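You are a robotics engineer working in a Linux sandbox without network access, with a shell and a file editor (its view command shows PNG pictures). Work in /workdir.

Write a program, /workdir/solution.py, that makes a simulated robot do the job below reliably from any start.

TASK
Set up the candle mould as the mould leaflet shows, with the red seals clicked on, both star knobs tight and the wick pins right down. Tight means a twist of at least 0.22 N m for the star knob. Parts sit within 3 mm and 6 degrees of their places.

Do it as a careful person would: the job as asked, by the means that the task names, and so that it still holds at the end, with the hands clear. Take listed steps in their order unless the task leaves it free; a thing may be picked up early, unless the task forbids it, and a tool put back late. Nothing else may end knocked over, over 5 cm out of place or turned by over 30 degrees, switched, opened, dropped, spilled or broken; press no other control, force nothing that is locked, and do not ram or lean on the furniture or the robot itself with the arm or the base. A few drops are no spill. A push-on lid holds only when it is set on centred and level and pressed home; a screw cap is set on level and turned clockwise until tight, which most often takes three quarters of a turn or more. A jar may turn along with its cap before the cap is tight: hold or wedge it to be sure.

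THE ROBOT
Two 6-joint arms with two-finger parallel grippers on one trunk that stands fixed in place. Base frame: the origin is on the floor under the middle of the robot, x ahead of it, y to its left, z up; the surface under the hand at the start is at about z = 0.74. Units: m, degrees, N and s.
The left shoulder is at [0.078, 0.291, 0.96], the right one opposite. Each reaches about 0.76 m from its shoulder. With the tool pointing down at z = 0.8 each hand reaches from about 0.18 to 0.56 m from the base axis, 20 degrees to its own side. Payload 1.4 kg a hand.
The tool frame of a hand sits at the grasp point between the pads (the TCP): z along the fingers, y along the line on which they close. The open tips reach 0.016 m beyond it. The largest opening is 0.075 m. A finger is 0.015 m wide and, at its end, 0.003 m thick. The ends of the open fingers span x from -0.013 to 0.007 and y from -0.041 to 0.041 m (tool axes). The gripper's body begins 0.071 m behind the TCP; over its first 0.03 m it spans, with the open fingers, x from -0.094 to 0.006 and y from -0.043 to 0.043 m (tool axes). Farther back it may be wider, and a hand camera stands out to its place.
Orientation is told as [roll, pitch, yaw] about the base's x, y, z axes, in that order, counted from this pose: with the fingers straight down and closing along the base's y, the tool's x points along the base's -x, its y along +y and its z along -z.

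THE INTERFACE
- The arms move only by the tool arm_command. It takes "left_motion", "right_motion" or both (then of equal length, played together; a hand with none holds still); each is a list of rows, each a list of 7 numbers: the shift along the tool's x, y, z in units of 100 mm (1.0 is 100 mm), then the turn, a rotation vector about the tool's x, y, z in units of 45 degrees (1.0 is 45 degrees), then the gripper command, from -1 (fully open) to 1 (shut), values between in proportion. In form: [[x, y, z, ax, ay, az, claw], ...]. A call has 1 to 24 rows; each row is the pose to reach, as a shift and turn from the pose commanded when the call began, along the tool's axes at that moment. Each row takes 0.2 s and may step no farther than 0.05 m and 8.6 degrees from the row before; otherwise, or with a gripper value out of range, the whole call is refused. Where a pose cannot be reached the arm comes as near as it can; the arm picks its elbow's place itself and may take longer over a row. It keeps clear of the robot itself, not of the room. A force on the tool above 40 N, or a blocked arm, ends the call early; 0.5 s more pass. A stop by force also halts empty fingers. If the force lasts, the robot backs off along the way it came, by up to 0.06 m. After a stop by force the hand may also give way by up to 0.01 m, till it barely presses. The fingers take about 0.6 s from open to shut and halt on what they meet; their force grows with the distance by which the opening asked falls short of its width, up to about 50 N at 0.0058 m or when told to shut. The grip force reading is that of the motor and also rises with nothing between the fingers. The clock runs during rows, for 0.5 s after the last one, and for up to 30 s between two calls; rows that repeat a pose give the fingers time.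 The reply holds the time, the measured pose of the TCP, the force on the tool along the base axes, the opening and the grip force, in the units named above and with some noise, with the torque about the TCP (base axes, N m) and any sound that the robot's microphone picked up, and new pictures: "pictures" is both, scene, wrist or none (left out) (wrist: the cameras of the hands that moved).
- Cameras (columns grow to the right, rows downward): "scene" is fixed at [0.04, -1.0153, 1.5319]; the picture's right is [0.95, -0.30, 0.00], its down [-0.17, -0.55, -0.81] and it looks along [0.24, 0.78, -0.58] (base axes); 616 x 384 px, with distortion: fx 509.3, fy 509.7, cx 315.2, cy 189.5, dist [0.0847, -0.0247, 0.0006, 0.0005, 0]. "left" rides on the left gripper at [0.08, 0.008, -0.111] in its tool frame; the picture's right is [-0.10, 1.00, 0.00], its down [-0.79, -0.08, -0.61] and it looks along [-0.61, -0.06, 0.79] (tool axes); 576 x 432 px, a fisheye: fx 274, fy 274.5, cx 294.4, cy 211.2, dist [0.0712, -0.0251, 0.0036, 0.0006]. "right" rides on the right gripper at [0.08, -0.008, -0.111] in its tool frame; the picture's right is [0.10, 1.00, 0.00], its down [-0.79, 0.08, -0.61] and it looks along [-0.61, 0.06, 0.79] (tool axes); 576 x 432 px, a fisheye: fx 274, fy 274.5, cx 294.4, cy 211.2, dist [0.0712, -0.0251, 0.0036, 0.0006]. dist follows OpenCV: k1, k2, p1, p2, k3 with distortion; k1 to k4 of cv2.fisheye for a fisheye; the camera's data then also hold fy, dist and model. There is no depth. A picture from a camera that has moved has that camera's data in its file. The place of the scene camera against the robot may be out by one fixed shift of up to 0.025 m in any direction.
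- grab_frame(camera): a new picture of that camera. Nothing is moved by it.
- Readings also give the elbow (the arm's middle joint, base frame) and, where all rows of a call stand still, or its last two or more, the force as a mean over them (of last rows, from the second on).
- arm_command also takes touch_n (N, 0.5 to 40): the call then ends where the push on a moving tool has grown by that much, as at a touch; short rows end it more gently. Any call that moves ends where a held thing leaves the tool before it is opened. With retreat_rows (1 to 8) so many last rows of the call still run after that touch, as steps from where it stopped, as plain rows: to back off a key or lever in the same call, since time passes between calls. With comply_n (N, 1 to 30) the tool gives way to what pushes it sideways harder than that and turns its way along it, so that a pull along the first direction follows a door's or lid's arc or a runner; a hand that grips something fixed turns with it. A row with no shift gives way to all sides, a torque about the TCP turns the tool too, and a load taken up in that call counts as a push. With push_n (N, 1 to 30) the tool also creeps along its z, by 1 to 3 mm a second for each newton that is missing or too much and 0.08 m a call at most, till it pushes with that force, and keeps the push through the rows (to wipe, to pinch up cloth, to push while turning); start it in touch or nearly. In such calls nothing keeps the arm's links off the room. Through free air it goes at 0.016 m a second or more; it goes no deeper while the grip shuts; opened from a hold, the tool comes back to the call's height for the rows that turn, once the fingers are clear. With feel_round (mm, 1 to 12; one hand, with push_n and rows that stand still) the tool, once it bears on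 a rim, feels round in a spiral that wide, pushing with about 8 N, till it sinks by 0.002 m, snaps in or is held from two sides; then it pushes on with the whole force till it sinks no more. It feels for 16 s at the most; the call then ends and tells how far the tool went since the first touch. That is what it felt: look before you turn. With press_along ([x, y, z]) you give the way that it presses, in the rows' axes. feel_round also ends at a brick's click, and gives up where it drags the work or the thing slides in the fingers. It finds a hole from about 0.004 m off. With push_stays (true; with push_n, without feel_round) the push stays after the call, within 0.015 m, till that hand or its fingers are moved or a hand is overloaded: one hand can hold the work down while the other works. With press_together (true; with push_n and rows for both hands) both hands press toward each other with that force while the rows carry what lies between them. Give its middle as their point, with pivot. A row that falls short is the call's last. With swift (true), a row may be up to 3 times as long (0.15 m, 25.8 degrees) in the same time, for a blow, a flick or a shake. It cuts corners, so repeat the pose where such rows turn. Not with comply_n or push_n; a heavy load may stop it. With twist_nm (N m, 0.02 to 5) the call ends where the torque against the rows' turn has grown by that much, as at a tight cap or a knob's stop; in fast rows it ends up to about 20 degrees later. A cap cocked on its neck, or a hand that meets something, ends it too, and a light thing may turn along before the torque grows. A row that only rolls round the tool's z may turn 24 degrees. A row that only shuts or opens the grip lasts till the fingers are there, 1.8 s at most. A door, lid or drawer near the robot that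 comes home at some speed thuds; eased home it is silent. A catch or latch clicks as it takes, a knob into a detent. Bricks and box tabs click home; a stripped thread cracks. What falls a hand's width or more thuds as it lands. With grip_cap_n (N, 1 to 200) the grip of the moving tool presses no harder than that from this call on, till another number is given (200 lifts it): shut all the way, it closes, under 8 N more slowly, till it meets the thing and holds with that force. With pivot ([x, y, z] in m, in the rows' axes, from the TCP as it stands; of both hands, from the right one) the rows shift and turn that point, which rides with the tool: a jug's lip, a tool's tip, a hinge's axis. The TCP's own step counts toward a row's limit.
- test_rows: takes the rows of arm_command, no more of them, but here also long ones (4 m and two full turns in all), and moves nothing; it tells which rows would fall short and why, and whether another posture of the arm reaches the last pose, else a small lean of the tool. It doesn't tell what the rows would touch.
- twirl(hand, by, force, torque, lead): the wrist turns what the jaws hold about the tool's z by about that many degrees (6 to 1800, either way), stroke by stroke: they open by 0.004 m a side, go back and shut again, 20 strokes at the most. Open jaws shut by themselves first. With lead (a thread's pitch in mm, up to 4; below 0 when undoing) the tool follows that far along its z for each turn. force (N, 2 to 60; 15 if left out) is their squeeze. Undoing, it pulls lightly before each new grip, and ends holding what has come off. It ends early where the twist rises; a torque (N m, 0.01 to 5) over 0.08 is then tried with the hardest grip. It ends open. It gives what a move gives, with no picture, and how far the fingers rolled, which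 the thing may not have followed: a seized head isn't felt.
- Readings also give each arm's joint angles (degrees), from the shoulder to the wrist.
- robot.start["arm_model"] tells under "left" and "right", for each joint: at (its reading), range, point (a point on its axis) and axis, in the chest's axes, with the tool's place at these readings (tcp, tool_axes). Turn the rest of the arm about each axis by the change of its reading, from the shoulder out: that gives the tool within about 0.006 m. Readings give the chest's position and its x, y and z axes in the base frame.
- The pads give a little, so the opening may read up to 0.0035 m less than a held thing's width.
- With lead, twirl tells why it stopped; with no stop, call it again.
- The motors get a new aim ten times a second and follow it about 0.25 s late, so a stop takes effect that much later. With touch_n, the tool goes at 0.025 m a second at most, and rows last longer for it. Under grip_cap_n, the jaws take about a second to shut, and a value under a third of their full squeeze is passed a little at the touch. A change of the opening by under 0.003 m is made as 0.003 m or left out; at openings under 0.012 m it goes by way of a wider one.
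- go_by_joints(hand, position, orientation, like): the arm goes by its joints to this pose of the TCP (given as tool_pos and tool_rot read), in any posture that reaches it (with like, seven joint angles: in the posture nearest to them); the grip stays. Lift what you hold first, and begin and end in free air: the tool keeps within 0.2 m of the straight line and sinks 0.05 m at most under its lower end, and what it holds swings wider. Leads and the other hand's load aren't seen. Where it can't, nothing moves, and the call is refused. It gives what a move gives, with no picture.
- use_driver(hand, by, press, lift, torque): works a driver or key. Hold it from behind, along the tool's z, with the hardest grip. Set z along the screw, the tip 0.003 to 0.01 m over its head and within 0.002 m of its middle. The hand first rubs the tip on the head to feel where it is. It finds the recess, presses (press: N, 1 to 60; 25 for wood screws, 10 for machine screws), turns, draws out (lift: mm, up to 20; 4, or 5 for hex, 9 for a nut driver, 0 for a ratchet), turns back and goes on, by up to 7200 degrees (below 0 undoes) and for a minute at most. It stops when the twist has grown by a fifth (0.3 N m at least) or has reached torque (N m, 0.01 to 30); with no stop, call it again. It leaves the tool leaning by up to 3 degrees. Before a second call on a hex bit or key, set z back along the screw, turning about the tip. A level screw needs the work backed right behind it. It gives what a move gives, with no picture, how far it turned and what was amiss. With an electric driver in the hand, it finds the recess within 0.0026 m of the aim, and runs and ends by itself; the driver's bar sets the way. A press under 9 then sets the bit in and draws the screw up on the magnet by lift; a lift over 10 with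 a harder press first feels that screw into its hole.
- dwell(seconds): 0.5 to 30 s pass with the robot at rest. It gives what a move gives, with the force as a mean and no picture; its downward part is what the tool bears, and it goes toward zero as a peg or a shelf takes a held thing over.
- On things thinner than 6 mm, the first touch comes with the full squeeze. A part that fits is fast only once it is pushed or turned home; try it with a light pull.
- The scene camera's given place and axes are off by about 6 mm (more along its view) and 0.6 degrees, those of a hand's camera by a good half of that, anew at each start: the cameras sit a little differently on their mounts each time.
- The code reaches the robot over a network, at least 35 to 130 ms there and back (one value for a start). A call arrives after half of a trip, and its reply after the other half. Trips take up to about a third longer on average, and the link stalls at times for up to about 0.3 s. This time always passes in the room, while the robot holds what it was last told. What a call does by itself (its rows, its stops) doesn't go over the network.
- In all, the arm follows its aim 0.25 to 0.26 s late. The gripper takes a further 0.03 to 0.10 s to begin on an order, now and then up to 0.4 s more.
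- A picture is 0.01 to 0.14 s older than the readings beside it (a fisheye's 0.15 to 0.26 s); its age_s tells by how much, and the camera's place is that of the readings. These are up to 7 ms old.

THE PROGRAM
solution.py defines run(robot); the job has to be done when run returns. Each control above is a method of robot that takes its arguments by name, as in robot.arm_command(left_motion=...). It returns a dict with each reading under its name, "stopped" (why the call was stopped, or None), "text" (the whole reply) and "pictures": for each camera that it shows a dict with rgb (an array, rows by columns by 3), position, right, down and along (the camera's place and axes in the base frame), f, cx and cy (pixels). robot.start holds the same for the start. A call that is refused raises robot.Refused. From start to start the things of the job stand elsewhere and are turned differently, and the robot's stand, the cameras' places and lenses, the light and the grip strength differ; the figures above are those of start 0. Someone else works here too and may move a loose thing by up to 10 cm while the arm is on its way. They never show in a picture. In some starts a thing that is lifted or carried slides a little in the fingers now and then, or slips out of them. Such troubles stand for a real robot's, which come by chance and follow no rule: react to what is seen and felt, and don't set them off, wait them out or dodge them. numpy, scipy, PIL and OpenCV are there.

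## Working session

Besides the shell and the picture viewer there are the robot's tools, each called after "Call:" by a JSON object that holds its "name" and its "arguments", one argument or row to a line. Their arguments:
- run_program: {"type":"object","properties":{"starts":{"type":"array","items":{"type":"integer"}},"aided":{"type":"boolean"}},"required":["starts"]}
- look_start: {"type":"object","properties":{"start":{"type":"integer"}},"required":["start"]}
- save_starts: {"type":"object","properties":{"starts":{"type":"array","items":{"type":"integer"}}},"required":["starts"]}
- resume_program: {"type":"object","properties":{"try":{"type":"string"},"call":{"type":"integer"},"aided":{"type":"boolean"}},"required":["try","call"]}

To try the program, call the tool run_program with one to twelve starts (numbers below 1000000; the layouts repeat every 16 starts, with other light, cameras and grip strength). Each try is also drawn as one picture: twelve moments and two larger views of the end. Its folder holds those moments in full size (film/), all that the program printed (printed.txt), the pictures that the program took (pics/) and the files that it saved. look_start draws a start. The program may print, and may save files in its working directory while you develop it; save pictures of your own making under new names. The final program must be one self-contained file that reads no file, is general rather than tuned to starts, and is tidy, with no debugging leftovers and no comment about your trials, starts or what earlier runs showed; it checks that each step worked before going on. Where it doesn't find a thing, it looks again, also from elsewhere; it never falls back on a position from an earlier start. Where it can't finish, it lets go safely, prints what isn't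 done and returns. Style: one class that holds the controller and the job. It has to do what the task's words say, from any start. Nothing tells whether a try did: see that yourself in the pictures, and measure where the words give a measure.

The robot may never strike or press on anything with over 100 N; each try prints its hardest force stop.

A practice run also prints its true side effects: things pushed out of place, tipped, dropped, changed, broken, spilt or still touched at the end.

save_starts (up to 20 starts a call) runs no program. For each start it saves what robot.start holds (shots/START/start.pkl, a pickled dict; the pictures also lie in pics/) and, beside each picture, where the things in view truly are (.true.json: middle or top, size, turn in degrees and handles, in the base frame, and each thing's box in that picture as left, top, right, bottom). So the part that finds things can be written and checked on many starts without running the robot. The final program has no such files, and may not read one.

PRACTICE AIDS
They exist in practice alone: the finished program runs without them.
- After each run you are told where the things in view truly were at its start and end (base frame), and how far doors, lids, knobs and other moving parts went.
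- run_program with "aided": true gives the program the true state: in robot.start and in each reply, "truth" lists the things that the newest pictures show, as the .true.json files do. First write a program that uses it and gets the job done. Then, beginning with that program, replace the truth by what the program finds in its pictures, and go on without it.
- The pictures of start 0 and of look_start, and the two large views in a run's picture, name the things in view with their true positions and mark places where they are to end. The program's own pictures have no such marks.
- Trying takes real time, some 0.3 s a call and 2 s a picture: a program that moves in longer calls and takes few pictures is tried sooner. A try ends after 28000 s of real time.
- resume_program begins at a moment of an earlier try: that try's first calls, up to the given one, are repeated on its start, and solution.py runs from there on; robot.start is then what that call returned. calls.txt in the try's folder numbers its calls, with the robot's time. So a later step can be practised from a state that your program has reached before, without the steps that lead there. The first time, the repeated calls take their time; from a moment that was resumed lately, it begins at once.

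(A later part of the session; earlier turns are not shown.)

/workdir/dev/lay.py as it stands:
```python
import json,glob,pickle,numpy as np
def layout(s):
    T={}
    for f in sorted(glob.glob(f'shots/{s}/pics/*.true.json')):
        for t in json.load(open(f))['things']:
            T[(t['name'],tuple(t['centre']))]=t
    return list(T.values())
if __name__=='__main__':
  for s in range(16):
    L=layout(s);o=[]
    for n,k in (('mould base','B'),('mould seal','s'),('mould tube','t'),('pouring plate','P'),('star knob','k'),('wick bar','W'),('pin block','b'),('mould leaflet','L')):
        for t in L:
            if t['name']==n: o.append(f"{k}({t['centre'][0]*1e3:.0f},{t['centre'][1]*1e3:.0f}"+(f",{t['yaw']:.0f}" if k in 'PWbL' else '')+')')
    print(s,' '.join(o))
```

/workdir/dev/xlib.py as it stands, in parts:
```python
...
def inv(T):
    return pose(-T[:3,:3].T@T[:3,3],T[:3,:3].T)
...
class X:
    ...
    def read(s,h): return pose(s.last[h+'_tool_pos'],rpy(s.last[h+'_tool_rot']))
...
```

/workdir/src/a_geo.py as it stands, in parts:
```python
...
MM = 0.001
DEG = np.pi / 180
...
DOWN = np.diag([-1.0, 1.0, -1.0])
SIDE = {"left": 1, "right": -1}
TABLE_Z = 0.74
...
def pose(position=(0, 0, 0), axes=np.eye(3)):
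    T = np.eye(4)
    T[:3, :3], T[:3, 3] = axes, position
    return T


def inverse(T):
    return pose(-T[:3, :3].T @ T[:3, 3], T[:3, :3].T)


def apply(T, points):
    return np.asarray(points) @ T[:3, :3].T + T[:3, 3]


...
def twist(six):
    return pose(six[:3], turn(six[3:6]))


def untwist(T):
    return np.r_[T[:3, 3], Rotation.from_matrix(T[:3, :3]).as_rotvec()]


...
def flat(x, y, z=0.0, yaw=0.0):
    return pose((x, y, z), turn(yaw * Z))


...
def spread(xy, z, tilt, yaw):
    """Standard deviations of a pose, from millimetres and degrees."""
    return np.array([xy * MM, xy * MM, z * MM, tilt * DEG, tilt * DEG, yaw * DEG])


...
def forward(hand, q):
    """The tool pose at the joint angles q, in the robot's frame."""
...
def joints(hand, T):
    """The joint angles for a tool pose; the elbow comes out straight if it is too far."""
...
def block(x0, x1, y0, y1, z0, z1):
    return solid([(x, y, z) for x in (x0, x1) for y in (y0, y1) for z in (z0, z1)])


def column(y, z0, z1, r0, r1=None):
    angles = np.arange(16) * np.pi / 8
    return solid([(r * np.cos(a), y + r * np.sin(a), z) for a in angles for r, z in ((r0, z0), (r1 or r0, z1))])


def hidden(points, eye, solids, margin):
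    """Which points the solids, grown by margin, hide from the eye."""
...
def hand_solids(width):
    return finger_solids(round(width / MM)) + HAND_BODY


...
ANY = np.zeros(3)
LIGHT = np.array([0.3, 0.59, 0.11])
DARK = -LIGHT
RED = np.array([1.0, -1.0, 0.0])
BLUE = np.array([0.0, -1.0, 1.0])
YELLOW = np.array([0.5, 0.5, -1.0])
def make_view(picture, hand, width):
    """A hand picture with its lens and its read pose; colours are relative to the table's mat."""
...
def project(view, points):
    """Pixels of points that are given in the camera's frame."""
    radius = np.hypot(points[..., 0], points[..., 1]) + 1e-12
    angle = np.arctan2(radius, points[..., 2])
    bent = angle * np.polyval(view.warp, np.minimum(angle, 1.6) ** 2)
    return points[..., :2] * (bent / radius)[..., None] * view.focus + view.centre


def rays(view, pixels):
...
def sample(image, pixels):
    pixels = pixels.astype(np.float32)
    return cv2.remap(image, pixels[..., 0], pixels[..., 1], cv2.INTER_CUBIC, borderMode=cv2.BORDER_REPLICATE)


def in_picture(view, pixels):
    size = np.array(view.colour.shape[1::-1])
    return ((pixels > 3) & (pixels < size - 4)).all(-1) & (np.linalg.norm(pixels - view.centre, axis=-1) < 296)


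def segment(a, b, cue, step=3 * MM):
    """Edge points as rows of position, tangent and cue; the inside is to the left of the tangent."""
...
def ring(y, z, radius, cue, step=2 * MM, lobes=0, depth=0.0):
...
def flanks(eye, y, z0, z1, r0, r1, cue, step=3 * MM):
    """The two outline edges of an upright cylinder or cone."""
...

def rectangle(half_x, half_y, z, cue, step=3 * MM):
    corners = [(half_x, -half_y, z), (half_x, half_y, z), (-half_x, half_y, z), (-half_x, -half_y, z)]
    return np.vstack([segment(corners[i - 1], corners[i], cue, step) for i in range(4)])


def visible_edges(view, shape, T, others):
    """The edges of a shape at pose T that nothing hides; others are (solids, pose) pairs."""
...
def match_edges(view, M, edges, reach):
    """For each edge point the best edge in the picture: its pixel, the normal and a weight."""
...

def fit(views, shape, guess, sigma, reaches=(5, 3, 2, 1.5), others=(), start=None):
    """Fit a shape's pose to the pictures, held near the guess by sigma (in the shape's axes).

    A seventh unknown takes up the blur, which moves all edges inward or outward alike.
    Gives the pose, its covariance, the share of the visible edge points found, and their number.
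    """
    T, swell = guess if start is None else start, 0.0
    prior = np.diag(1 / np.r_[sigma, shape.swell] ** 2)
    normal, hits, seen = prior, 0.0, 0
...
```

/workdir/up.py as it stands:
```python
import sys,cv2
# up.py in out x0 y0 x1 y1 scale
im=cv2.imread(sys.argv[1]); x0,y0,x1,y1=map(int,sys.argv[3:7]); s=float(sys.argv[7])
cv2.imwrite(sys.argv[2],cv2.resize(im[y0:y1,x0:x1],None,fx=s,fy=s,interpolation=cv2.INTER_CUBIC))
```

```bash
cd /workdir; cat > dev/col.py <<'E'
import sys;sys.path[:0]=['dev','src']
from a_geo import *
import pickle
from lay import layout
np.set_printoptions(precision=2,suppress=True,linewidth=200)
D=pickle.load(open('dev/c3.pkl','rb'))
res={}
for st in (0,4,7,9):
    L=pickle.load(open(f'runs/004_start{st}/log.pkl','rb'))
    P=[(c,p) for n,k,o in L for c,p in (o.get('pictures') or {}).items() if c!='scene']
    for h,V in(('right',P[2:20]),('left',P[25:43])):
        for (c,p),d in zip(V,D[st,h]):
            if d[3]>.25: continue
            v=make_view(p,h,.075);v.camera=d[2];v.tool=v.camera@inverse(pose([.08,.008*SIDE[h],-.111],np.array([[-.1*SIDE[h],1,0],[-.79,-.08*SIDE[h],-.61],[-.61,-.06*SIDE[h],.79]]).T))
            for t in layout(st):
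                T=flat(*t['centre'][:2],.74,t['yaw']*DEG)
                pts={'mould seal':[(.012,0,.018),(-.012,0,.018)],'mould tube':[(0,0,.08)],'pouring plate':[(.075,0,.005),(0,0,.005),(-.075,0,.005)],'wick bar':[(0,0,.012),(.06,0,.012)],'star knob':[(.009,0,.02),(-.009,0,.02)],'wick pin':[(0,0,.13)],'pin block':[(0,0,.045)],'mould base':[(0,0,.012),(.06,.02,.012),(-.06,-.02,.012)]}.get(t['name'])
                if not pts: continue
                W=apply(T,pts);u=project(v,apply(inverse(v.camera),W));ok=in_picture(v,u)&~hidden(apply(inverse(v.tool),W),apply(inverse(v.tool),v.camera[:3,3]),hand_solids(.075),.004)
                for c in sample(v.colour,u[None])[0][ok]: res.setdefault((t['name'],st,h),[]).append(c)
        print(st,h,v.mat)
for k in sorted(res):
    a=np.array(res[k]);g=a[:,1]
    print(k[0][-6:],k[1],k[2][0],len(a),'G',np.percentile(g,[15,50,85]),'R/G',np.percentile(a[:,0]/g,[15,50,85]),'B/G',np.percentile(a[:,2]/g,[15,50,85]))
E
python3 dev/col.py
```

```text
0 right [107.21 129.34 102.5 ]
0 left [107.58 121.45  90.27]
4 right [125.78 147.46 115.23]
4 left [112.51 132.19 101.17]
7 right [137.35 165.05 129.37]
7 left [118.1  138.86 108.39]
9 right [130.58 149.4  114.79]
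9 left [128.55 148.76 115.52]
d base 0 l 51 G [0.75 0.8  0.93] R/G [1.03 1.05 1.08] B/G [1.41 1.45 1.48]
d base 0 r 49 G [0.75 0.83 0.92] R/G [1.03 1.06 1.08] B/G [1.39 1.43 1.45]
d base 4 l 53 G [0.72 0.75 0.81] R/G [1.02 1.05 1.07] B/G [1.41 1.44 1.47]
d base 4 r 49 G [0.71 0.8  0.91] R/G [1.04 1.07 1.09] B/G [1.38 1.41 1.45]
d base 7 l 54 G [0.73 0.81 0.92] R/G [1.03 1.06 1.08] B/G [1.39 1.43 1.47]
d base 7 r 49 G [0.75 0.83 0.94] R/G [1.02 1.06 1.08] B/G [1.39 1.42 1.46]
d base 9 l 48 G [0.75 0.82 0.94] R/G [1.03 1.06 1.08] B/G [1.4  1.43 1.46]
d base 9 r 54 G [0.74 0.79 0.9 ] R/G [1.03 1.06 1.08] B/G [1.39 1.44 1.47]
d seal 0 l 56 G [0.36 0.41 0.45] R/G [3.06 3.19 3.29] B/G [0.98 1.02 1.04]
d seal 0 r 59 G [0.42 0.44 0.47] R/G [2.99 3.13 3.22] B/G [1.   1.03 1.05]
d seal 4 l 41 G [0.39 0.42 0.47] R/G [2.89 3.14 3.27] B/G [0.98 1.01 1.06]
d seal 4 r 52 G [0.4  0.47 0.52] R/G [2.75 2.93 3.25] B/G [0.99 1.04 1.09]
d seal 7 l 50 G [0.39 0.44 0.47] R/G [2.92 3.07 3.33] B/G [0.99 1.03 1.07]
d seal 7 r 58 G [0.41 0.45 0.49] R/G [2.87 2.96 3.12] B/G [1.01 1.04 1.06]
d seal 9 l 49 G [0.42 0.44 0.48] R/G [2.92 3.12 3.2 ] B/G [0.99 1.02 1.04]
d seal 9 r 60 G [0.4  0.48 0.53] R/G [2.61 2.84 3.24] B/G [0.98 1.06 1.1 ]
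d tube 0 l 26 G [0.27 0.32 0.35] R/G [1.03 1.08 1.1 ] B/G [1.02 1.07 1.11]
d tube 0 r 23 G [0.24 0.36 0.42] R/G [1.03 1.07 1.12] B/G [1.05 1.11 1.17]
d tube 4 l 28 G [0.24 0.26 0.31] R/G [1.04 1.1  1.13] B/G [1.03 1.07 1.12]
d tube 4 r 21 G [0.14 0.27 0.31] R/G [1.   1.07 1.13] B/G [0.79 1.04 1.08]
d tube 7 l 28 G [0.27 0.31 0.34] R/G [1.01 1.06 1.11] B/G [0.98 1.07 1.12]
d tube 7 r 29 G [0.27 0.3  0.35] R/G [1.02 1.04 1.07] B/G [1.   1.04 1.07]
d tube 9 l 25 G [0.28 0.31 0.34] R/G [1.06 1.08 1.13] B/G [1.05 1.09 1.11]
d tube 9 r 23 G [0.28 0.32 0.37] R/G [1.03 1.13 1.19] B/G [1.03 1.14 1.21]
 block 0 l 11 G [0.56 0.73 0.75] R/G [1.75 1.77 1.81] B/G [0.8  0.83 0.85]
 block 0 r 9 G [0.81 0.91 0.97] R/G [1.54 1.57 1.69] B/G [0.88 0.98 1.  ]
 block 4 l 13 G [0.73 0.75 0.77] R/G [1.74 1.76 1.77] B/G [0.82 0.84 0.87]
 block 4 r 12 G [0.74 0.77 0.8 ] R/G [1.73 1.76 1.77] B/G [0.81 0.84 0.87]
 block 9 l 13 G [0.72 0.74 0.75] R/G [1.75 1.76 1.78] B/G [0.82 0.84 0.86]
 block 9 r 13 G [0.8  0.83 0.91] R/G [1.63 1.69 1.7 ] B/G [0.89 0.9  0.93]
 plate 0 l 30 G [0.61 0.86 1.03] R/G [1.82 1.92 2.03] B/G [0.7  0.74 0.76]
 plate 0 r 15 G [0.51 0.63 0.8 ] R/G [1.93 2.04 2.08] B/G [0.69 0.72 0.76]
 plate 4 l 33 G [0.84 1.03 1.46] R/G [1.41 1.85 1.93] B/G [0.74 0.77 0.94]
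 plate 4 r 39 G [0.45 0.65 0.95] R/G [1.85 1.99 2.1 ] B/G [0.68 0.73 0.76]
 plate 7 l 30 G [0.69 0.77 0.98] R/G [1.85 1.91 1.96] B/G [0.73 0.74 0.79]
 plate 7 r 27 G [0.58 0.77 1.06] R/G [1.73 1.94 2.02] B/G [0.71 0.74 0.8 ]
 plate 9 l 37 G [0.52 0.57 0.66] R/G [1.94 1.99 2.04] B/G [0.74 0.76 0.8 ]
 plate 9 r 16 G [0.6  0.7  1.07] R/G [1.75 1.94 2.01] B/G [0.72 0.75 0.79]
r knob 0 l 37 G [0.43 0.45 0.49] R/G [1.14 1.2  1.23] B/G [1.16 1.24 1.28]
r knob 0 r 45 G [0.44 0.48 0.71] R/G [1.18 1.19 1.22] B/G [1.25 1.27 1.29]
r knob 4 l 54 G [0.42 0.45 0.48] R/G [1.14 1.19 1.22] B/G [1.16 1.22 1.28]
r knob 4 r 51 G [0.44 0.5  0.66] R/G [1.18 1.2  1.22] B/G [1.25 1.26 1.29]
r knob 7 l 56 G [0.43 0.47 0.56] R/G [1.12 1.18 1.22] B/G [1.14 1.22 1.27]
r knob 7 r 39 G [0.46 0.55 0.72] R/G [1.18 1.19 1.2 ] B/G [1.25 1.26 1.27]
r knob 9 l 49 G [0.43 0.44 0.47] R/G [1.16 1.2  1.22] B/G [1.2  1.26 1.28]
r knob 9 r 38 G [0.45 0.62 0.92] R/G [1.17 1.19 1.21] B/G [1.23 1.26 1.27]
ck bar 0 l 29 G [1.27 1.36 1.41] R/G [1.36 1.38 1.41] B/G [0.92 0.93 0.94]
ck bar 0 r 21 G [1.01 1.2  1.32] R/G [1.4  1.42 1.45] B/G [0.89 0.91 0.92]
ck bar 4 l 29 G [1.02 1.31 1.36] R/G [1.24 1.39 1.39] B/G [0.91 0.92 1.05]
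ck bar 4 r 13 G [1.28 1.32 1.35] R/G [1.37 1.38 1.39] B/G [0.91 0.92 0.93]
ck bar 7 l 24 G [1.16 1.23 1.31] R/G [1.38 1.4  1.42] B/G [0.91 0.92 0.93]
ck bar 7 r 22 G [1.22 1.3  1.34] R/G [1.36 1.37 1.41] B/G [0.92 0.93 0.94]
ck bar 9 l 14 G [1.09 1.26 1.33] R/G [1.37 1.4  1.44] B/G [0.9  0.93 0.94]
ck bar 9 r 32 G [1.03 1.2  1.27] R/G [1.41 1.43 1.45] B/G [0.89 0.9  0.91]
ck pin 0 l 13 G [0.72 0.8  0.83] R/G [1.56 1.59 1.61] B/G [0.35 0.39 0.43]
ck pin 0 r 10 G [0.81 1.28 1.54] R/G [1.28 1.41 1.57] B/G [0.38 0.69 0.81]
ck pin 4 l 16 G [0.82 0.86 1.  ] R/G [1.48 1.54 1.56] B/G [0.35 0.46 0.53]
ck pin 4 r 20 G [0.86 1.05 1.32] R/G [1.42 1.5  1.57] B/G [0.36 0.49 0.59]
ck pin 7 l 19 G [0.88 0.97 1.12] R/G [1.45 1.51 1.53] B/G [0.43 0.47 0.55]
ck pin 7 r 16 G [0.94 1.11 1.26] R/G [1.38 1.44 1.49] B/G [0.5  0.59 0.63]
ck pin 9 l 21 G [0.8  0.88 0.99] R/G [1.53 1.54 1.57] B/G [0.38 0.44 0.47]
ck pin 9 r 20 G [0.96 1.22 1.47] R/G [1.35 1.42 1.51] B/G [0.51 0.61 0.71]
```

```bash
cd /workdir; python3 - <<'E'
import pickle
s=pickle.load(open('shots/0/start.pkl','rb'));m=s['arm_model']['right']
for j in (m['joints'] if isinstance(m,dict) and 'joints' in m else [m]): print(j)
E
cat dev/m3.py | head -50; P=runs/003_start0/pics; python3 up.py $P/010_right.png v/a.png 60 30 330 250 4;  python3 up.py $P/003_right.png v/b.png 330 30 520 110 6
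```

```text
{'at': [29.0, 12.38, 0.0, 86.71, 80.51, 89.65, 28.81], 'range': [[-148.0, 173.0], [-88.0, 118.0], [0.0, 0.0], [2.0, 175.0], [-88.0, 88.0], [2.0, 178.0], [-118.0, 118.0]], 'point': [[0.06, -0.3, -0.0409], [0.0775, -0.2903, 0.0], [0.0775, -0.2903, 0.0], [0.127, -0.2628, 0.2579], [0.3469, -0.1409, 0.2784], [0.3819, -0.1216, 0.2046], [0.3474, -0.1404, 0.1691]], 'axis': [[0.0, 0.0, 1.0], [-0.4848, 0.8746, 0.0], [0.0, 0.0, 0.0], [-0.4848, 0.8746, 0.0], [-0.4848, 0.8746, 0.0], [-0.8746, -0.4848, -0.0068], [0.003, 0.0086, -1.0]], 'slides': [False, False, False, False, False, False, False], 'tcp': [0.3038, -0.1394, 0.0379], 'tool_axes': [[-1.0, -0.0034, -0.003], [-0.0034, 1.0, 0.0086], [0.003, 0.0086, -1.0]]}
# measure part dimensions from views whose camera pose is known from the base
from c3 import *
import c3
D=pickle.load(open('dev/c3.pkl','rb'))
def lob(s,z,r,dep,n,tag):
    a=(np.arange(n)+.5)*2*np.pi/n;rr=r+dep*(np.cos(6*a)-1);sl=-6*dep*np.sin(6*a)
    o=np.c_[np.cos(a),np.sin(a),0*a];t=np.c_[-np.sin(a),np.cos(a),0*a]+o*(sl/rr)[:,None];s.add(o*rr[:,None]+[0,0,z],t/np.linalg.norm(t,axis=1)[:,None],tag)
def plate(eye,d):
    s=Sh(eye);t,H,ry,w=d['t'],d['H'],d['ry'],d['w'];hx,hy=d['hx'],d['hy']
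    for g in(1,-1):
        s.line([g*hx,g*ry,t],[g*hx,g*hy,t],15);s.line([g*hx,g*hy,t],[-g*hx,g*hy,t],20);s.line([-g*hx,g*hy,t],[-g*hx,g*ry,t],15)
        s.circle(0,g*d['by'],t,d['br'],40);s.circle(0,g*d['py'],t,d['pr'],14,'dark')
        s.box(g*(hx-w/2),0,0,H,w/2,ry);s.box(0,g*(ry-w/2),0,H,hx,w/2)
    s.rect(0,0,H,hx,ry,20,40);s.rect(0,0,H,hx-w,ry-w,20,40)
    return s.done()
def bar(eye,d):
    s=Sh(eye);s.rect(0,0,d['H'],d['hx'],d['hy'],6,60,'light')
    for g in(1,-1): s.circle(0,g*d['by'],d['H'],d['br'],12,'dark');s.circle(0,g*d['py'],d['H'],d['pr'],14,'dark')
    return s.done()
def seal(eye,d):
    s=Sh(eye);s.circle(0,0,d['H'],d['r1'],50);s.circle(0,0,0,d['r0'],50);s.sides(0,0,0,d['H'],d['r0'],d['r1'],6);s.cyl(0,0,0,d['zh'],d['r0']-.0003);s.cyl(0,0,0,.003,d['r0']);s.circle(0,0,d['zh'],d['rh'],12,'dark');return s.done()
def tube(eye,d):
    s=Sh(eye);s.circle(0,0,d['H'],d['r1'],60,'light');s.circle(0,0,d['H'],d['ri'],60,'dark');s.sides(0,0,.01,d['H'],d['r0'],d['r0'],20);return s.done()
def knob(eye,d):
    s=Sh(eye);lob(s,d['H'],d['r'],d['dep'],60,'');lob(s,d['z0'],d['r'],d['dep'],60,'');s.cyl(0,0,d['z0'],d['H'],d['r']-.0015);s.circle(0,0,d['H'],d['rh'],14,'dark');return s.done()
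def pin(eye,d):
    s=Sh(eye);s.sides(0,0,.05,d['z0'],d['rs'],d['rs'],20);s.sides(0,0,d['z0'],d['H'],d['r'],d['r'],6);s.circle(0,0,d['H'],d['r'],20);s.circle(0,0,d['z0'],d['r'],20);s.cyl(0,0,d['z0'],d['H'],d['r']);return s.done()
MOD={'pouring plate':(plate,dict(t=.004,H=.015,ry=.058,w=.003,hx=.029,hy=.106,by=.03,br=.02,py=.093,pr=.004),90),
'wick bar':(bar,dict(H=.012,hx=.009,hy=.106,by=.03,br=.002,py=.093,pr=.003),90),
'mould seal':(seal,dict(H=.02,r0=.021,r1=.0205,zh=.012,rh=.002),0),'mould tube':(tube,dict(H=.08,r1=.025,r0=.025,ri=.022),0),
'star knob':(knob,dict(H=.02,r=.017,dep=.0013,z0=.008,rh=.003),0),'wick pin':(pin,dict(H=.136,z0=.118,r=.007,rs=.0015),0)}
import sys
for st,h in[(0,'right'),(4,'right'),(4,'left'),(9,'right')]:
    VV=views(f'runs/004_start{st}/log.pkl');V=VV[2:20] if h=='right' else VV[25:43]
    keep=[i for i,l in enumerate(D[st,h]) if l[3]<.2];C=[D[st,h][i][2] for i in keep];V=[V[i] for i in keep]
    for t in VV[0].truth:
        if t['name'] not in MOD: continue
        f,d,dy=MOD[t['name']];d=dict(d);T=pose([*t['centre'][:2],.74],rv([0,0,np.radians(t['yaw']+dy)]))
        U=[(v,c) for v,c in zip(V,C) if np.linalg.norm(c[:3,3]-T[:3,3])<.42]
        if len(U)<4: continue
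        for R in(4,3,2,2,1.5,1.5):
            K=[match2(v,inv(c)@T,f(tr(inv(T),c[:3,3]),d),R) for v,c in U];free=list(d) if R<3 else []
            def res(x):
                TT=T@dT(np.r_[x[:2],0,0,0,x[2]]);dd={**d,**{k:d[k]+x[3+i] for i,k in enumerate(free)}}
                return np.r_[np.concatenate([((v.proj(tr(inv(c)@TT,f(tr(inv(TT),c[:3,3]),dd).P))-k[0])*k[1]).sum(1)*np.sqrt(k[2]) for (v,c),k in zip(U,K)]),x[2]*10,x[3:]*100]
            x=least_squares(res,np.zeros(3+len(free)),loss='cauchy',f_scale=R/3,x_scale=1e-3,max_nfev=4).x
            T=T@dT(np.r_[x[:2],0,0,0,x[2]]);d={**d,**{k:d[k]+x[3+i] for i,k in enumerate(free)}}
        print(st,h,t['name'],len(U),' '.join(f'{k}={x*1e3:.1f}' for k,x in d.items()))
```

View /workdir/v/a.png

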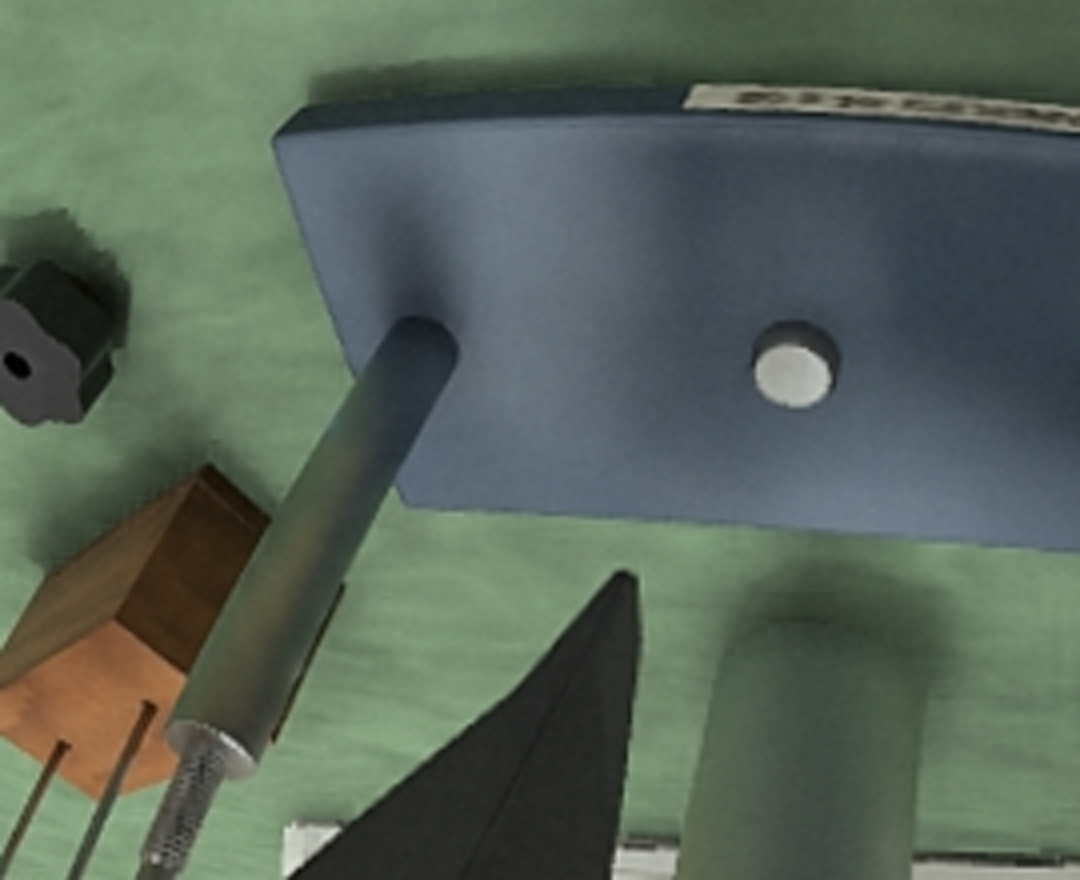

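View /workdir/v/b.png

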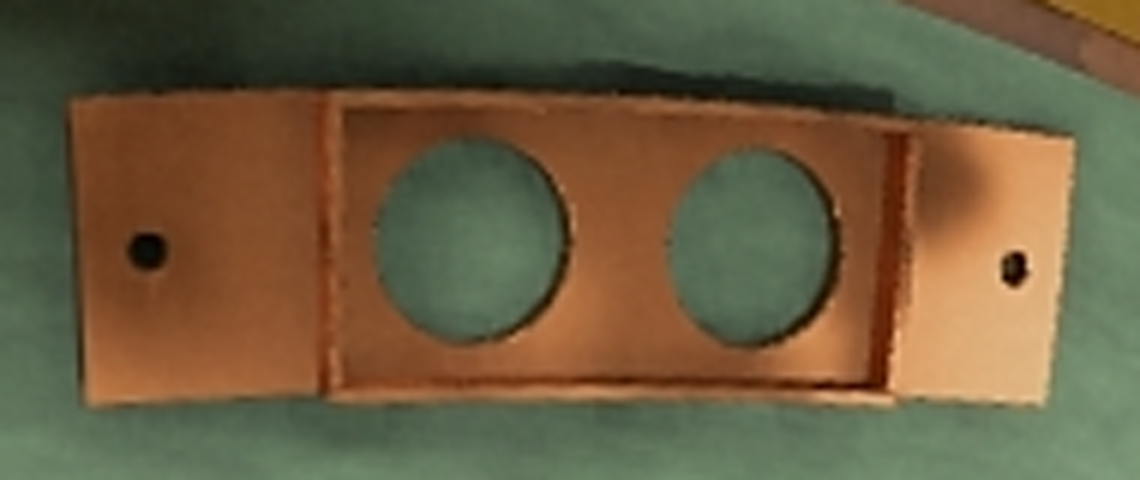

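```bash
cd /workdir; ls src dev; python3 - <<'E'
import re
s=open('src/a_geo.py').read()
a=s.index('def fit(views')
s=s[:a]+'''def fit(views, shape, guess, sigma, about=None, reaches=(5, 3, 2, 1.5), others=(), start=None):
    """Fit a shape's pose to the pictures; sigma holds it near the guess, in the frame `about`.

    A seventh unknown takes up the blur, which moves all edges inward or outward alike.
    Gives the pose, its covariance, the share of the visible edge points found, and their number.
    """
    about = guess if about is None else about
    inside = inverse(about) @ guess
    state = np.zeros(7) if start is None else np.r_[untwist(inverse(about) @ start @ inverse(inside)), 0.0]
    prior = np.diag(1 / np.r_[sigma, shape.blur] ** 2)
    for reach in reaches:
        T, terms = about @ twist(state) @ inside, []
        for view in views:
            edges = visible_edges(view, shape, T, others)
            edges = edges[edges[:, 6:].any(1) | (reach < 6)]
            if len(edges):
                terms.append((view, edges, *match_edges(view, inverse(view.camera) @ T, edges, reach)))
        for _ in range(3):
            normal, slope, hits, seen = prior.copy(), prior @ state, 0.0, 0
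            probes = [about @ twist(state[:6] + step) @ inside for step in np.vstack([np.zeros(6), 1e-6 * np.eye(6)])]
            for view, edges, found, normals, weight in terms:
                to_camera, signed = inverse(view.camera), edges[:, 6:].any(1)
                miss = [((project(view, apply(to_camera @ P, edges[:, :3])) - found) * normals).sum(1) for P in probes]
                J = np.c_[(np.array(miss[1:]) - miss[0]).T / 1e-6, signed]
                error = miss[0] + state[6] * signed
                trust = weight / (1 + (4 * error / reach) ** 2) / (0.45 * reach) ** 2
                normal += J.T @ (J * trust[:, None])
                slope += J.T @ (trust * error)
                hits, seen = hits + (weight * (np.abs(error) < 0.9)).sum(), seen + len(edges)
            state = state - np.linalg.solve(normal, slope)
    return Record(pose=about @ twist(state) @ inside, covariance=np.linalg.inv(normal)[:6, :6],
                  score=hits / max(seen, 1), seen=seen, blur=state[6])
'''
s=s.replace('''def rectangle(half_x, half_y, z, cue, step=3 * MM):
    corners = [(half_x, -half_y, z), (half_x, half_y, z), (-half_x, half_y, z), (-half_x, -half_y, z)]
    return np.vstack([segment(corners[i - 1], corners[i], cue, step) for i in range(4)])
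''','''def rectangle(half_x, half_y, z, cue):
    corners = [(half_x, -half_y, z), (half_x, half_y, z), (-half_x, half_y, z), (-half_x, -half_y, z)]
    return np.vstack([segment(corners[i - 1], corners[i], cue) for i in range(4)])


def facing(edges, eye):
    """For the level edges of an upright wall: how squarely the wall's outside faces the eye."""
    toward = eye - edges[:, :3]
    return np.cross(edges[:, 3:6], toward)[:, 2] / -np.linalg.norm(toward, axis=1)


def outline(eye, top, foot, crease=None):
    """What shows of an upright body: the far part of its top edge and the near part of its foot."""
    edges = [top[facing(top, eye) < 0.03], foot[facing(foot, eye) > 0.03]]
    return np.vstack(edges + ([] if crease is None else [crease[facing(crease, eye) > 0.2]]))
''')
open('src/a_geo.py','w').write(s)
E
cat > src/b_shapes.py <<'E'


# ---------------------------------------------------------------- the parts

# Each part's origin is under its middle; z is up and y runs along it.
STUDS = (30 * MM, -30 * MM)
POSTS = (93 * MM, -93 * MM)
BASE_TOP = 12 * MM
STUD_TOP = 18 * MM
SHOULDER = 92.5 * MM
THREAD_TOP = 108.5 * MM
PILOT_TOP = 133 * MM
PLATE_FLOOR = 5 * MM


def base_edges(eye):
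    cue = (BLUE + DARK) / 2
    top, foot = (rectangle(40 * MM, 110 * MM, z, cue) for z in (BASE_TOP, 0))
    edges = [outline(eye, top, foot, rectangle(39 * MM, 109 * MM, BASE_TOP - 0.3 * MM, LIGHT))]
    edges += [ring(y, STUD_TOP, 5.7 * MM, LIGHT) for y in STUDS]
    for y in POSTS:
        edges += [flanks(eye, y, BASE_TOP, SHOULDER, 6.3 * MM, 6.3 * MM, ANY), ring(y, SHOULDER, 6.3 * MM, LIGHT),
                  flanks(eye, y, SHOULDER, THREAD_TOP, 2.9 * MM, 2.9 * MM, ANY, 2 * MM),
                  flanks(eye, y, THREAD_TOP, PILOT_TOP - 3 * MM, 2.2 * MM, 2.2 * MM, ANY, 2 * MM)]
    return np.vstack(edges)


def seal_edges(eye):
    top, foot = ring(0, 20 * MM, 19.9 * MM, RED), ring(0, 0, 21.3 * MM, RED)
    return np.vstack([top[facing(top, eye) < -0.06], foot[facing(foot, eye) > -0.06],
                      flanks(eye, 0, 0, 20 * MM, 21.3 * MM, 19.9 * MM, RED)])


def tube_edges(eye):
    return np.vstack([ring(0, 80 * MM, 25 * MM, LIGHT), ring(0, 80 * MM, 21.8 * MM, DARK),
                      flanks(eye, 0, 10 * MM, 78 * MM, 25 * MM, 25 * MM, ANY)])


def plate_edges(eye):
    cue = (RED + YELLOW) / 2
    floor, foot = (rectangle(29 * MM, 106 * MM, z, cue) for z in (PLATE_FLOOR, 0))
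    ends = np.abs(floor[:, 1]) > 59 * MM
    rim = rectangle(29 * MM, 58.5 * MM, 15 * MM, cue)
    edges = [outline(eye, np.vstack([floor[ends], rim[np.abs(rim[:, 4]) > 0.5]]), foot),
             rectangle(29 * MM, 58.5 * MM, 15 * MM, ANY)[np.abs(rim[:, 3]) > 0.5]]
    edges += [ring(y, PLATE_FLOOR, 20 * MM, ANY) for y in STUDS]
    edges += [ring(y, PLATE_FLOOR, 3.5 * MM, ANY, 1 * MM) for y in POSTS]
    return np.vstack(edges)


def knob_edges(eye):
    top, foot = (ring(0, z, 17 * MM, DARK, 1.5 * MM, 6, 1.2 * MM) for z in (20 * MM, 8 * MM))
    top[:, 6:] = ANY
    return np.vstack([top, foot[facing(foot, eye) > 0], ring(0, 20 * MM, 2.9 * MM, DARK, 1 * MM)])


def bar_edges(eye):
    top, foot = rectangle(9 * MM, 106 * MM, 12 * MM, (RED + LIGHT) / 2), rectangle(9 * MM, 106 * MM, 0, RED)
    edges = [outline(eye, top, foot, rectangle(9 * MM, 106 * MM, 12 * MM, LIGHT))]
    edges += [ring(y, 12 * MM, 1.9 * MM, DARK, 0.8 * MM) for y in STUDS]
    edges += [ring(y, 12 * MM, 2.7 * MM, ANY, 0.8 * MM) for y in POSTS]
    return np.vstack(edges)


def pin_edges(eye):
    top, foot = (ring(0, z, 6.8 * MM, YELLOW, 1.2 * MM) for z in (129.5 * MM, 113 * MM))
    return np.vstack([outline(eye, top, foot), flanks(eye, 0, 113 * MM, 129 * MM, 6.8 * MM, 6.8 * MM, YELLOW, 1.5 * MM),
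                      flanks(eye, 0, 2 * MM, 113 * MM, 1.45 * MM, 1.45 * MM, ANY)])


def stand_edges(eye):
    top, foot = (rectangle(22.5 * MM, 45 * MM, z, RED) for z in (45 * MM, 0))
    return outline(eye, top, foot, rectangle(22.5 * MM, 45 * MM, 45 * MM, LIGHT))


def surface(solids, step=5 * MM):
    """Points all over the faces of the solids."""
    points = []
    for body in solids:
        for corners in body.corners[ConvexHull(body.corners).simplices]:
            n = int(np.linalg.norm(corners - np.roll(corners, 1, 0), axis=1).max() / step) + 1
            points.append(np.array([(i, j, n - i - j) for i in range(n + 1) for j in range(n + 1 - i)]) / n @ corners)
    points = np.vstack(points)
    return points[np.unique((points / step).round(), axis=0, return_index=True)[1]]


def kind(name, edges, solids, face, colour, tolerance, symmetry, blur=0.5, **more):
    """A kind of part. It is searched for by its top face: half width, half length (0 if round), height.

    Its colour there is the brightness and the ratios of red and of blue to green, against the mat's.
    """
    return Record(name=name, edges=edges, solids=solids, points=surface(solids), face=np.array(face) * MM,
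                  colour=np.log(colour), tolerance=np.array(tolerance), symmetry=symmetry, blur=blur, **more)


BASE = kind("mould base", base_edges,
            [block(-39.5 * MM, 39.5 * MM, -109.5 * MM, 109.5 * MM, 0, BASE_TOP)]
            + [column(y, 0, STUD_TOP, 5.7 * MM) for y in STUDS]
            + [column(y, 0, z, r * MM) for y in POSTS for z, r in ((SHOULDER, 6.3), (THREAD_TOP, 2.9), (PILOT_TOP, 2.2))],
            (40, 110, 12), (0.8, 1.06, 1.43), (0.5, 0.08, 0.1), 2)
SEAL = kind("seal", seal_edges, [column(0, 0, 20 * MM, 21.3 * MM, 19.9 * MM)],
            (20, 0, 19), (0.44, 3.05, 1.03), (0.6, 0.25, 0.15), 24)
TUBE = kind("tube", tube_edges, [column(0, 0, 80 * MM, 25 * MM)],
            (20, 0, 80), (0.28, 1.07, 1.07), (0.35, 0.15, 0.2), 24)
PLATE = kind("pouring plate", plate_edges,
             [block(-29 * MM, 29 * MM, -106 * MM, 106 * MM, 0, PLATE_FLOOR)]
             + [block(x * MM, (x + 2.6) * MM, -58.5 * MM, 58.5 * MM, 0, 15 * MM) for x in (-29, 26.4)]
             + [block(-29 * MM, 29 * MM, y * MM, (y + 2.6) * MM, 0, 15 * MM) for y in (-58.5, 55.9)],
             (29, 106, 6), (0.8, 1.85, 0.76), (0.8, 0.2, 0.14), 2)
KNOB = kind("star knob", knob_edges, [column(0, 8 * MM, 20 * MM, 15.5 * MM), column(0, 0, 8 * MM, 7 * MM)],
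            (15, 0, 18), (0.45, 1.19, 1.24), (0.55, 0.1, 0.12), 6)
BAR = kind("wick bar", bar_edges, [block(-9 * MM, 9 * MM, -106 * MM, 106 * MM, 0, 12 * MM)],
           (9, 106, 12), (1.25, 1.39, 0.92), (0.35, 0.1, 0.1), 2)
PIN = kind("wick pin", pin_edges, [column(0, 0, 113 * MM, 1.45 * MM), column(0, 113 * MM, 130 * MM, 6.8 * MM)],
           (7, 0, 128), (0.95, 1.5, 0.47), (0.6, 0.16, 0.3), 24)
STAND = kind("pin block", stand_edges, [block(-22.5 * MM, 22.5 * MM, -45 * MM, 45 * MM, 0, 45 * MM)],
             (22.5, 45, 45), (0.75, 1.72, 0.86), (0.6, 0.12, 0.12), 2)


# ---------------------------------------------------------------- searching the table

CELL = 2 * MM


def open_sight(view):
    """A mask of the pixels that the hand and the lens's rim leave free."""
    pixels = np.stack(np.meshgrid(np.arange(1.5, view.colour.shape[1], 4), np.arange(1.5, view.colour.shape[0], 4)), -1)
    to_tool = inverse(view.tool) @ view.camera
    far = apply(to_tool, rays(view, pixels).reshape(-1, 3))
    covered = hidden(far, to_tool[:3, 3], hand_solids(view.width), 3 * MM).reshape(pixels.shape[:2])
    free = (in_picture(view, pixels) & ~covered).astype(np.float32)
    return cv2.resize(free, view.colour.shape[1::-1], interpolation=cv2.INTER_NEAREST)


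def likeness(view, colour, tolerance):
    logs = np.log(np.maximum(view.colour, 0.02))
    features = logs[..., [1, 0, 2]] - logs[..., 1:2] * np.float32((0, 1, 1))
    return np.exp(-0.5 * (((features - colour) / tolerance) ** 2).sum(-1) ** 2 / 3).astype(np.float32)


def table_grid(area, z):
    x, y = np.meshgrid(np.arange(area[0], area[1], CELL), np.arange(area[2], area[3], CELL), indexing="ij")
    return np.stack([x, y, np.full_like(x, z)], -1)


def table_maps(views, grid, colour, tolerance):
    """For each view, how like the colour the grid's points look, and how well they are seen."""
    for view in views:
        pixels = project(view, apply(inverse(view.camera), grid)).astype(np.float32)
        offset = view.camera[:3, 3] - grid
        steep = np.clip(offset[..., 2] / np.linalg.norm(offset, axis=-1) - 0.45, 0, 1)
        yield (cv2.remap(likeness(view, colour, tolerance), pixels, None, cv2.INTER_LINEAR),
               cv2.remap(open_sight(view), pixels, None, cv2.INTER_NEAREST) * steep ** 2)


def search(views, shape, area, count):
    """Places in the area (x from, x to, y from, y to) that look like the shape's top face, the best first."""
    half_x, half_y, z = shape.face
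    grid = table_grid(area, z)
    maps = list(table_maps(views, grid, shape.colour, shape.tolerance))
    chart = np.float32(sum(like * weight for like, weight in maps) / (sum(weight for _, weight in maps) + 0.005))
    size = int((np.hypot(half_x, half_y) + 10 * MM) / CELL)
    x, y = np.mgrid[-size:size + 1, -size:size + 1] * CELL
    yaws, scores = np.arange(-90, 90, 3 if half_y else 180) * DEG, []
    for yaw in yaws:
        across, along = np.abs(x * np.cos(yaw) + y * np.sin(yaw)), np.abs(y * np.cos(yaw) - x * np.sin(yaw))
        outside = np.maximum(across - half_x, along - half_y) if half_y else np.hypot(x, y) - half_x
        inner, band = outside < 0, (outside > 3 * MM) & (outside < 9 * MM)
        scores.append(cv2.filter2D(chart, -1, inner / inner.sum() - band / band.sum(), borderType=cv2.BORDER_CONSTANT))
    best, places = np.max(scores, 0), []
    while len(places) < count and best.max() > 0.15:
        i, j = np.unravel_index(best.argmax(), best.shape)
        places.append((best[i, j], flat(*grid[i, j, :2], 0, yaws[np.argmax([s[i, j] for s in scores])])))
        best[np.linalg.norm(grid - grid[i, j], axis=-1) < max(1.8 * half_x, 0.4 * half_y, 15 * MM)] = 0
    return places


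# ---------------------------------------------------------------- arm calibration

# Unknowns of an arm: the place of the robot against the mould, joint offsets, the place of the hand.
ARM_PRIOR = np.r_[0.1, 0.1, 0.015, 1 * DEG, 1 * DEG, 10 * DEG, np.full(6, 2.5 * DEG), spread(1.5, 1.5, 0.4, 0.4)]
ARM_SCATTER = spread(0.5, 0.5, 0.12, 0.12)
ROUGH_MOULD = pose((0.435, -0.15, TABLE_Z))


def hand_pose(hand, errors, q):
    """Where the fingers are in the mould's frame, if the joints read q."""
    return twist(errors[:6]) @ inverse(ROUGH_MOULD) @ forward(hand, q + errors[6:12]) @ twist(errors[12:])


def hand_angles(hand, errors, T):
    return joints(hand, ROUGH_MOULD @ inverse(twist(errors[:6])) @ T @ inverse(twist(errors[12:]))) - errors[6:12]


def calibrate(hand, errors, eye, sights):
    """The arm's errors that explain best where its camera saw the base: sights of angles, pose and weights."""
    def misfit(values):
        misses = [s.weights @ untwist(s.camera @ inverse(hand_pose(hand, values, s.angles) @ eye)) for s in sights]
        return np.concatenate([miss / (1 + miss @ miss / 20) ** 0.25 for miss in misses] + [values / ARM_PRIOR])
    return least_squares(misfit, errors, x_scale=ARM_PRIOR, max_nfev=8).x
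E
cat > dev/t1.py <<'E'
import sys;sys.path[:0]=['dev']
exec(open('src/a_geo.py').read()+open('src/b_shapes.py').read())
import pickle,time
from lay import layout
np.set_printoptions(precision=2,suppress=True,linewidth=200)
def read_tool(o,h): return pose(o[h+'_tool_pos'],Rotation.from_euler('xyz',o[h+'_tool_rot'],degrees=True).as_matrix()@DOWN)
def load(st):
    L=pickle.load(open(f'runs/004_start{st}/log.pkl','rb'));V=[]
    for n,k,o in L:
        if 'left_tool_pos' in o: last=o
        for c,p in (o.get('pictures') or {}).items():
            if c!='scene':
                v=make_view(p,c,last[c+'_gripper_width']);v.rt=read_tool(last,c);v.angles=joints(c,v.rt);v.rgb=p['rgb'];V.append(v)
    return V
def place(v,e,eye): v.tool=hand_pose(v.hand,e,v.angles);v.camera=v.tool@eye
def calib(h,V,verbose=False):
    eye=inverse(V[0].rt)@V[0].read;e=np.zeros(18);S=[];sc=[]
    for v in V:
        place(v,e,eye)
        if len(S)<4:
            c=search([v],BASE,(-.2,.2,-.3,.3),1)
            if not c: continue
            g=c[0][1];f=fit([v],BASE,g,spread(15,15,4,4),reaches=(14,10,7,5,3,2,1.5))
        else: f=fit([v],BASE,np.eye(4),spread(6,6,1.5,1.5),reaches=(10,7,5,3,2,1.5))
        if verbose: print(untwist(f.pose)*[1e3,1e3,1e3,57,57,57],round(f.score,2),f.seen,round(f.blur,2))
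        sc.append(f.score)
        if f.score<.5: continue
        S.append(Record(angles=v.angles,camera=inverse(f.pose)@v.camera,weights=np.linalg.cholesky(np.linalg.inv(f.covariance+np.diag(ARM_SCATTER**2))).T,v=v,f=f))
        e=calibrate(h,e,eye,S)
    for v in V: place(v,e,eye)
    R=np.array([untwist(s.camera@inverse(hand_pose(h,e,s.angles)@eye)) for s in S])*[1e3,1e3,1e3,57,57,57]
    print(h,len(S),'rms',np.sqrt((R**2).mean(0)),'score',np.round([min(sc),np.median(sc)],2),'blur',np.round(np.mean([s.f.blur for s in S]),2),'dq',e[6:12]/DEG)
    return e,eye,S
if __name__=='__main__':
  out={}
  for st in (0,4,7,9):
    VV=load(st)
    for h,V in(('right',VV[2:20]),('left',VV[25:43])):
        t=time.time();e,eye,S=calib(h,V,st==0 and h=='right');out[st,h]=(e,eye)
  print(time.time()-t);pickle.dump(out,open('dev/t1.pkl','wb'))
E
python3 dev/t1.py
```

```text
dev:
c1.pkl
c1.py
c2.py
c3.pkl
c3.py
c4.py
col.py
e1.py
e2.py
g0.py
g1.py
kin0.py
lay.py
m1.pkl
m1.py
m2.py
m3.py
xlib.py

src:
a_geo.py
[ 5.93 79.84 10.11  1.18 -3.09  1.59] 0.93 492 0.06
[ 1.74 -1.3  -0.63  0.14 -0.44  0.07] 0.94 445 0.17
[ 2.01  1.24 -1.19 -0.06 -0.01  0.1 ] 0.96 448 0.05
[-1.35  4.81  4.65  0.12 -0.15  0.04] 0.85 516 0.12
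[-3.32  3.5  -0.1  -0.22 -0.03  0.31] 0.81 512 0.1
[-0.14  1.38 -0.71  0.28 -0.17  0.14] 0.91 444 0.2
[ 0.9  -0.86  0.61 -0.21 -0.   -0.2 ] 0.91 517 0.04
[-2.96 -1.57 -0.74 -0.37  0.97 -0.17] 0.98 297 0.01
[ 1.07  1.02  1.7   0.24 -0.22 -0.2 ] 0.91 447 0.08
[-0.16  2.09  0.56  0.16  0.18  0.05] 0.91 508 0.06
[0.82 1.   0.5  0.13 0.02 0.13] 0.95 447 -0.01
[ 1.23  0.18  1.5  -0.13 -0.03 -0.1 ] 0.92 477 -0.11
[ 0.76  0.9   0.52  0.1  -0.24  0.01] 0.95 418 -0.13
[ 1.5  -0.53  1.17 -0.14 -0.06 -0.22] 0.88 428 0.11
[ 0.2   1.18  0.11  0.1  -0.11  0.13] 0.93 393 0.13
[ 0.13  0.15  0.74 -0.03 -0.09 -0.12] 0.8 434 0.11
[0.89 1.25 0.01 0.19 0.1  0.13] 0.98 448 -0.08
[ 0.18 -0.18  1.25 -0.24  0.28 -0.11] 0.96 431 -0.13
right 18 rms [0.83 0.86 0.64 0.16 0.2  0.12] score [0.8  0.93] blur 0.04 dq [-0.31  0.28 -0.28  3.39  0.19  1.52]
left 18 rms [0.53 0.85 0.89 0.18 0.19 0.14] score [0.8  0.88] blur -0.05 dq [0.26 0.39 0.77 1.99 1.2  0.37]
right 18 rms [0.73 0.52 0.66 0.17 0.19 0.14] score [0.84 0.89] blur 0.07 dq [ 0.26  0.77  0.41  0.05 -0.95 -1.44]
left 18 rms [0.95 0.86 0.85 0.11 0.15 0.15] score [0.84 0.88] blur 0.09 dq [-0.24 -0.02  0.83  0.92  1.84  2.  ]
right 18 rms [0.66 0.85 0.57 0.15 0.17 0.17] score [0.77 0.84] blur 0.04 dq [-0.25  0.24 -0.88 -1.67 -1.57  1.81]
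left 18 rms [0.59 1.24 0.81 0.18 0.16 0.17] score [0.76 0.86] blur 0.03 dq [ 0.45 -0.46  0.89  1.36 -0.17  3.65]
right 18 rms [0.48 0.92 0.69 0.19 0.07 0.17] score [0.84 0.89] blur 0.08 dq [-0.26  0.34  0.13 -0.57  0.73 -0.21]
left 18 rms [0.66 0.76 0.58 0.16 0.13 0.16] score [0.85 0.88] blur 0.07 dq [ 0.34  1.38 -0.93 -3.24  1.33  1.01]
3.7394535541534424
```

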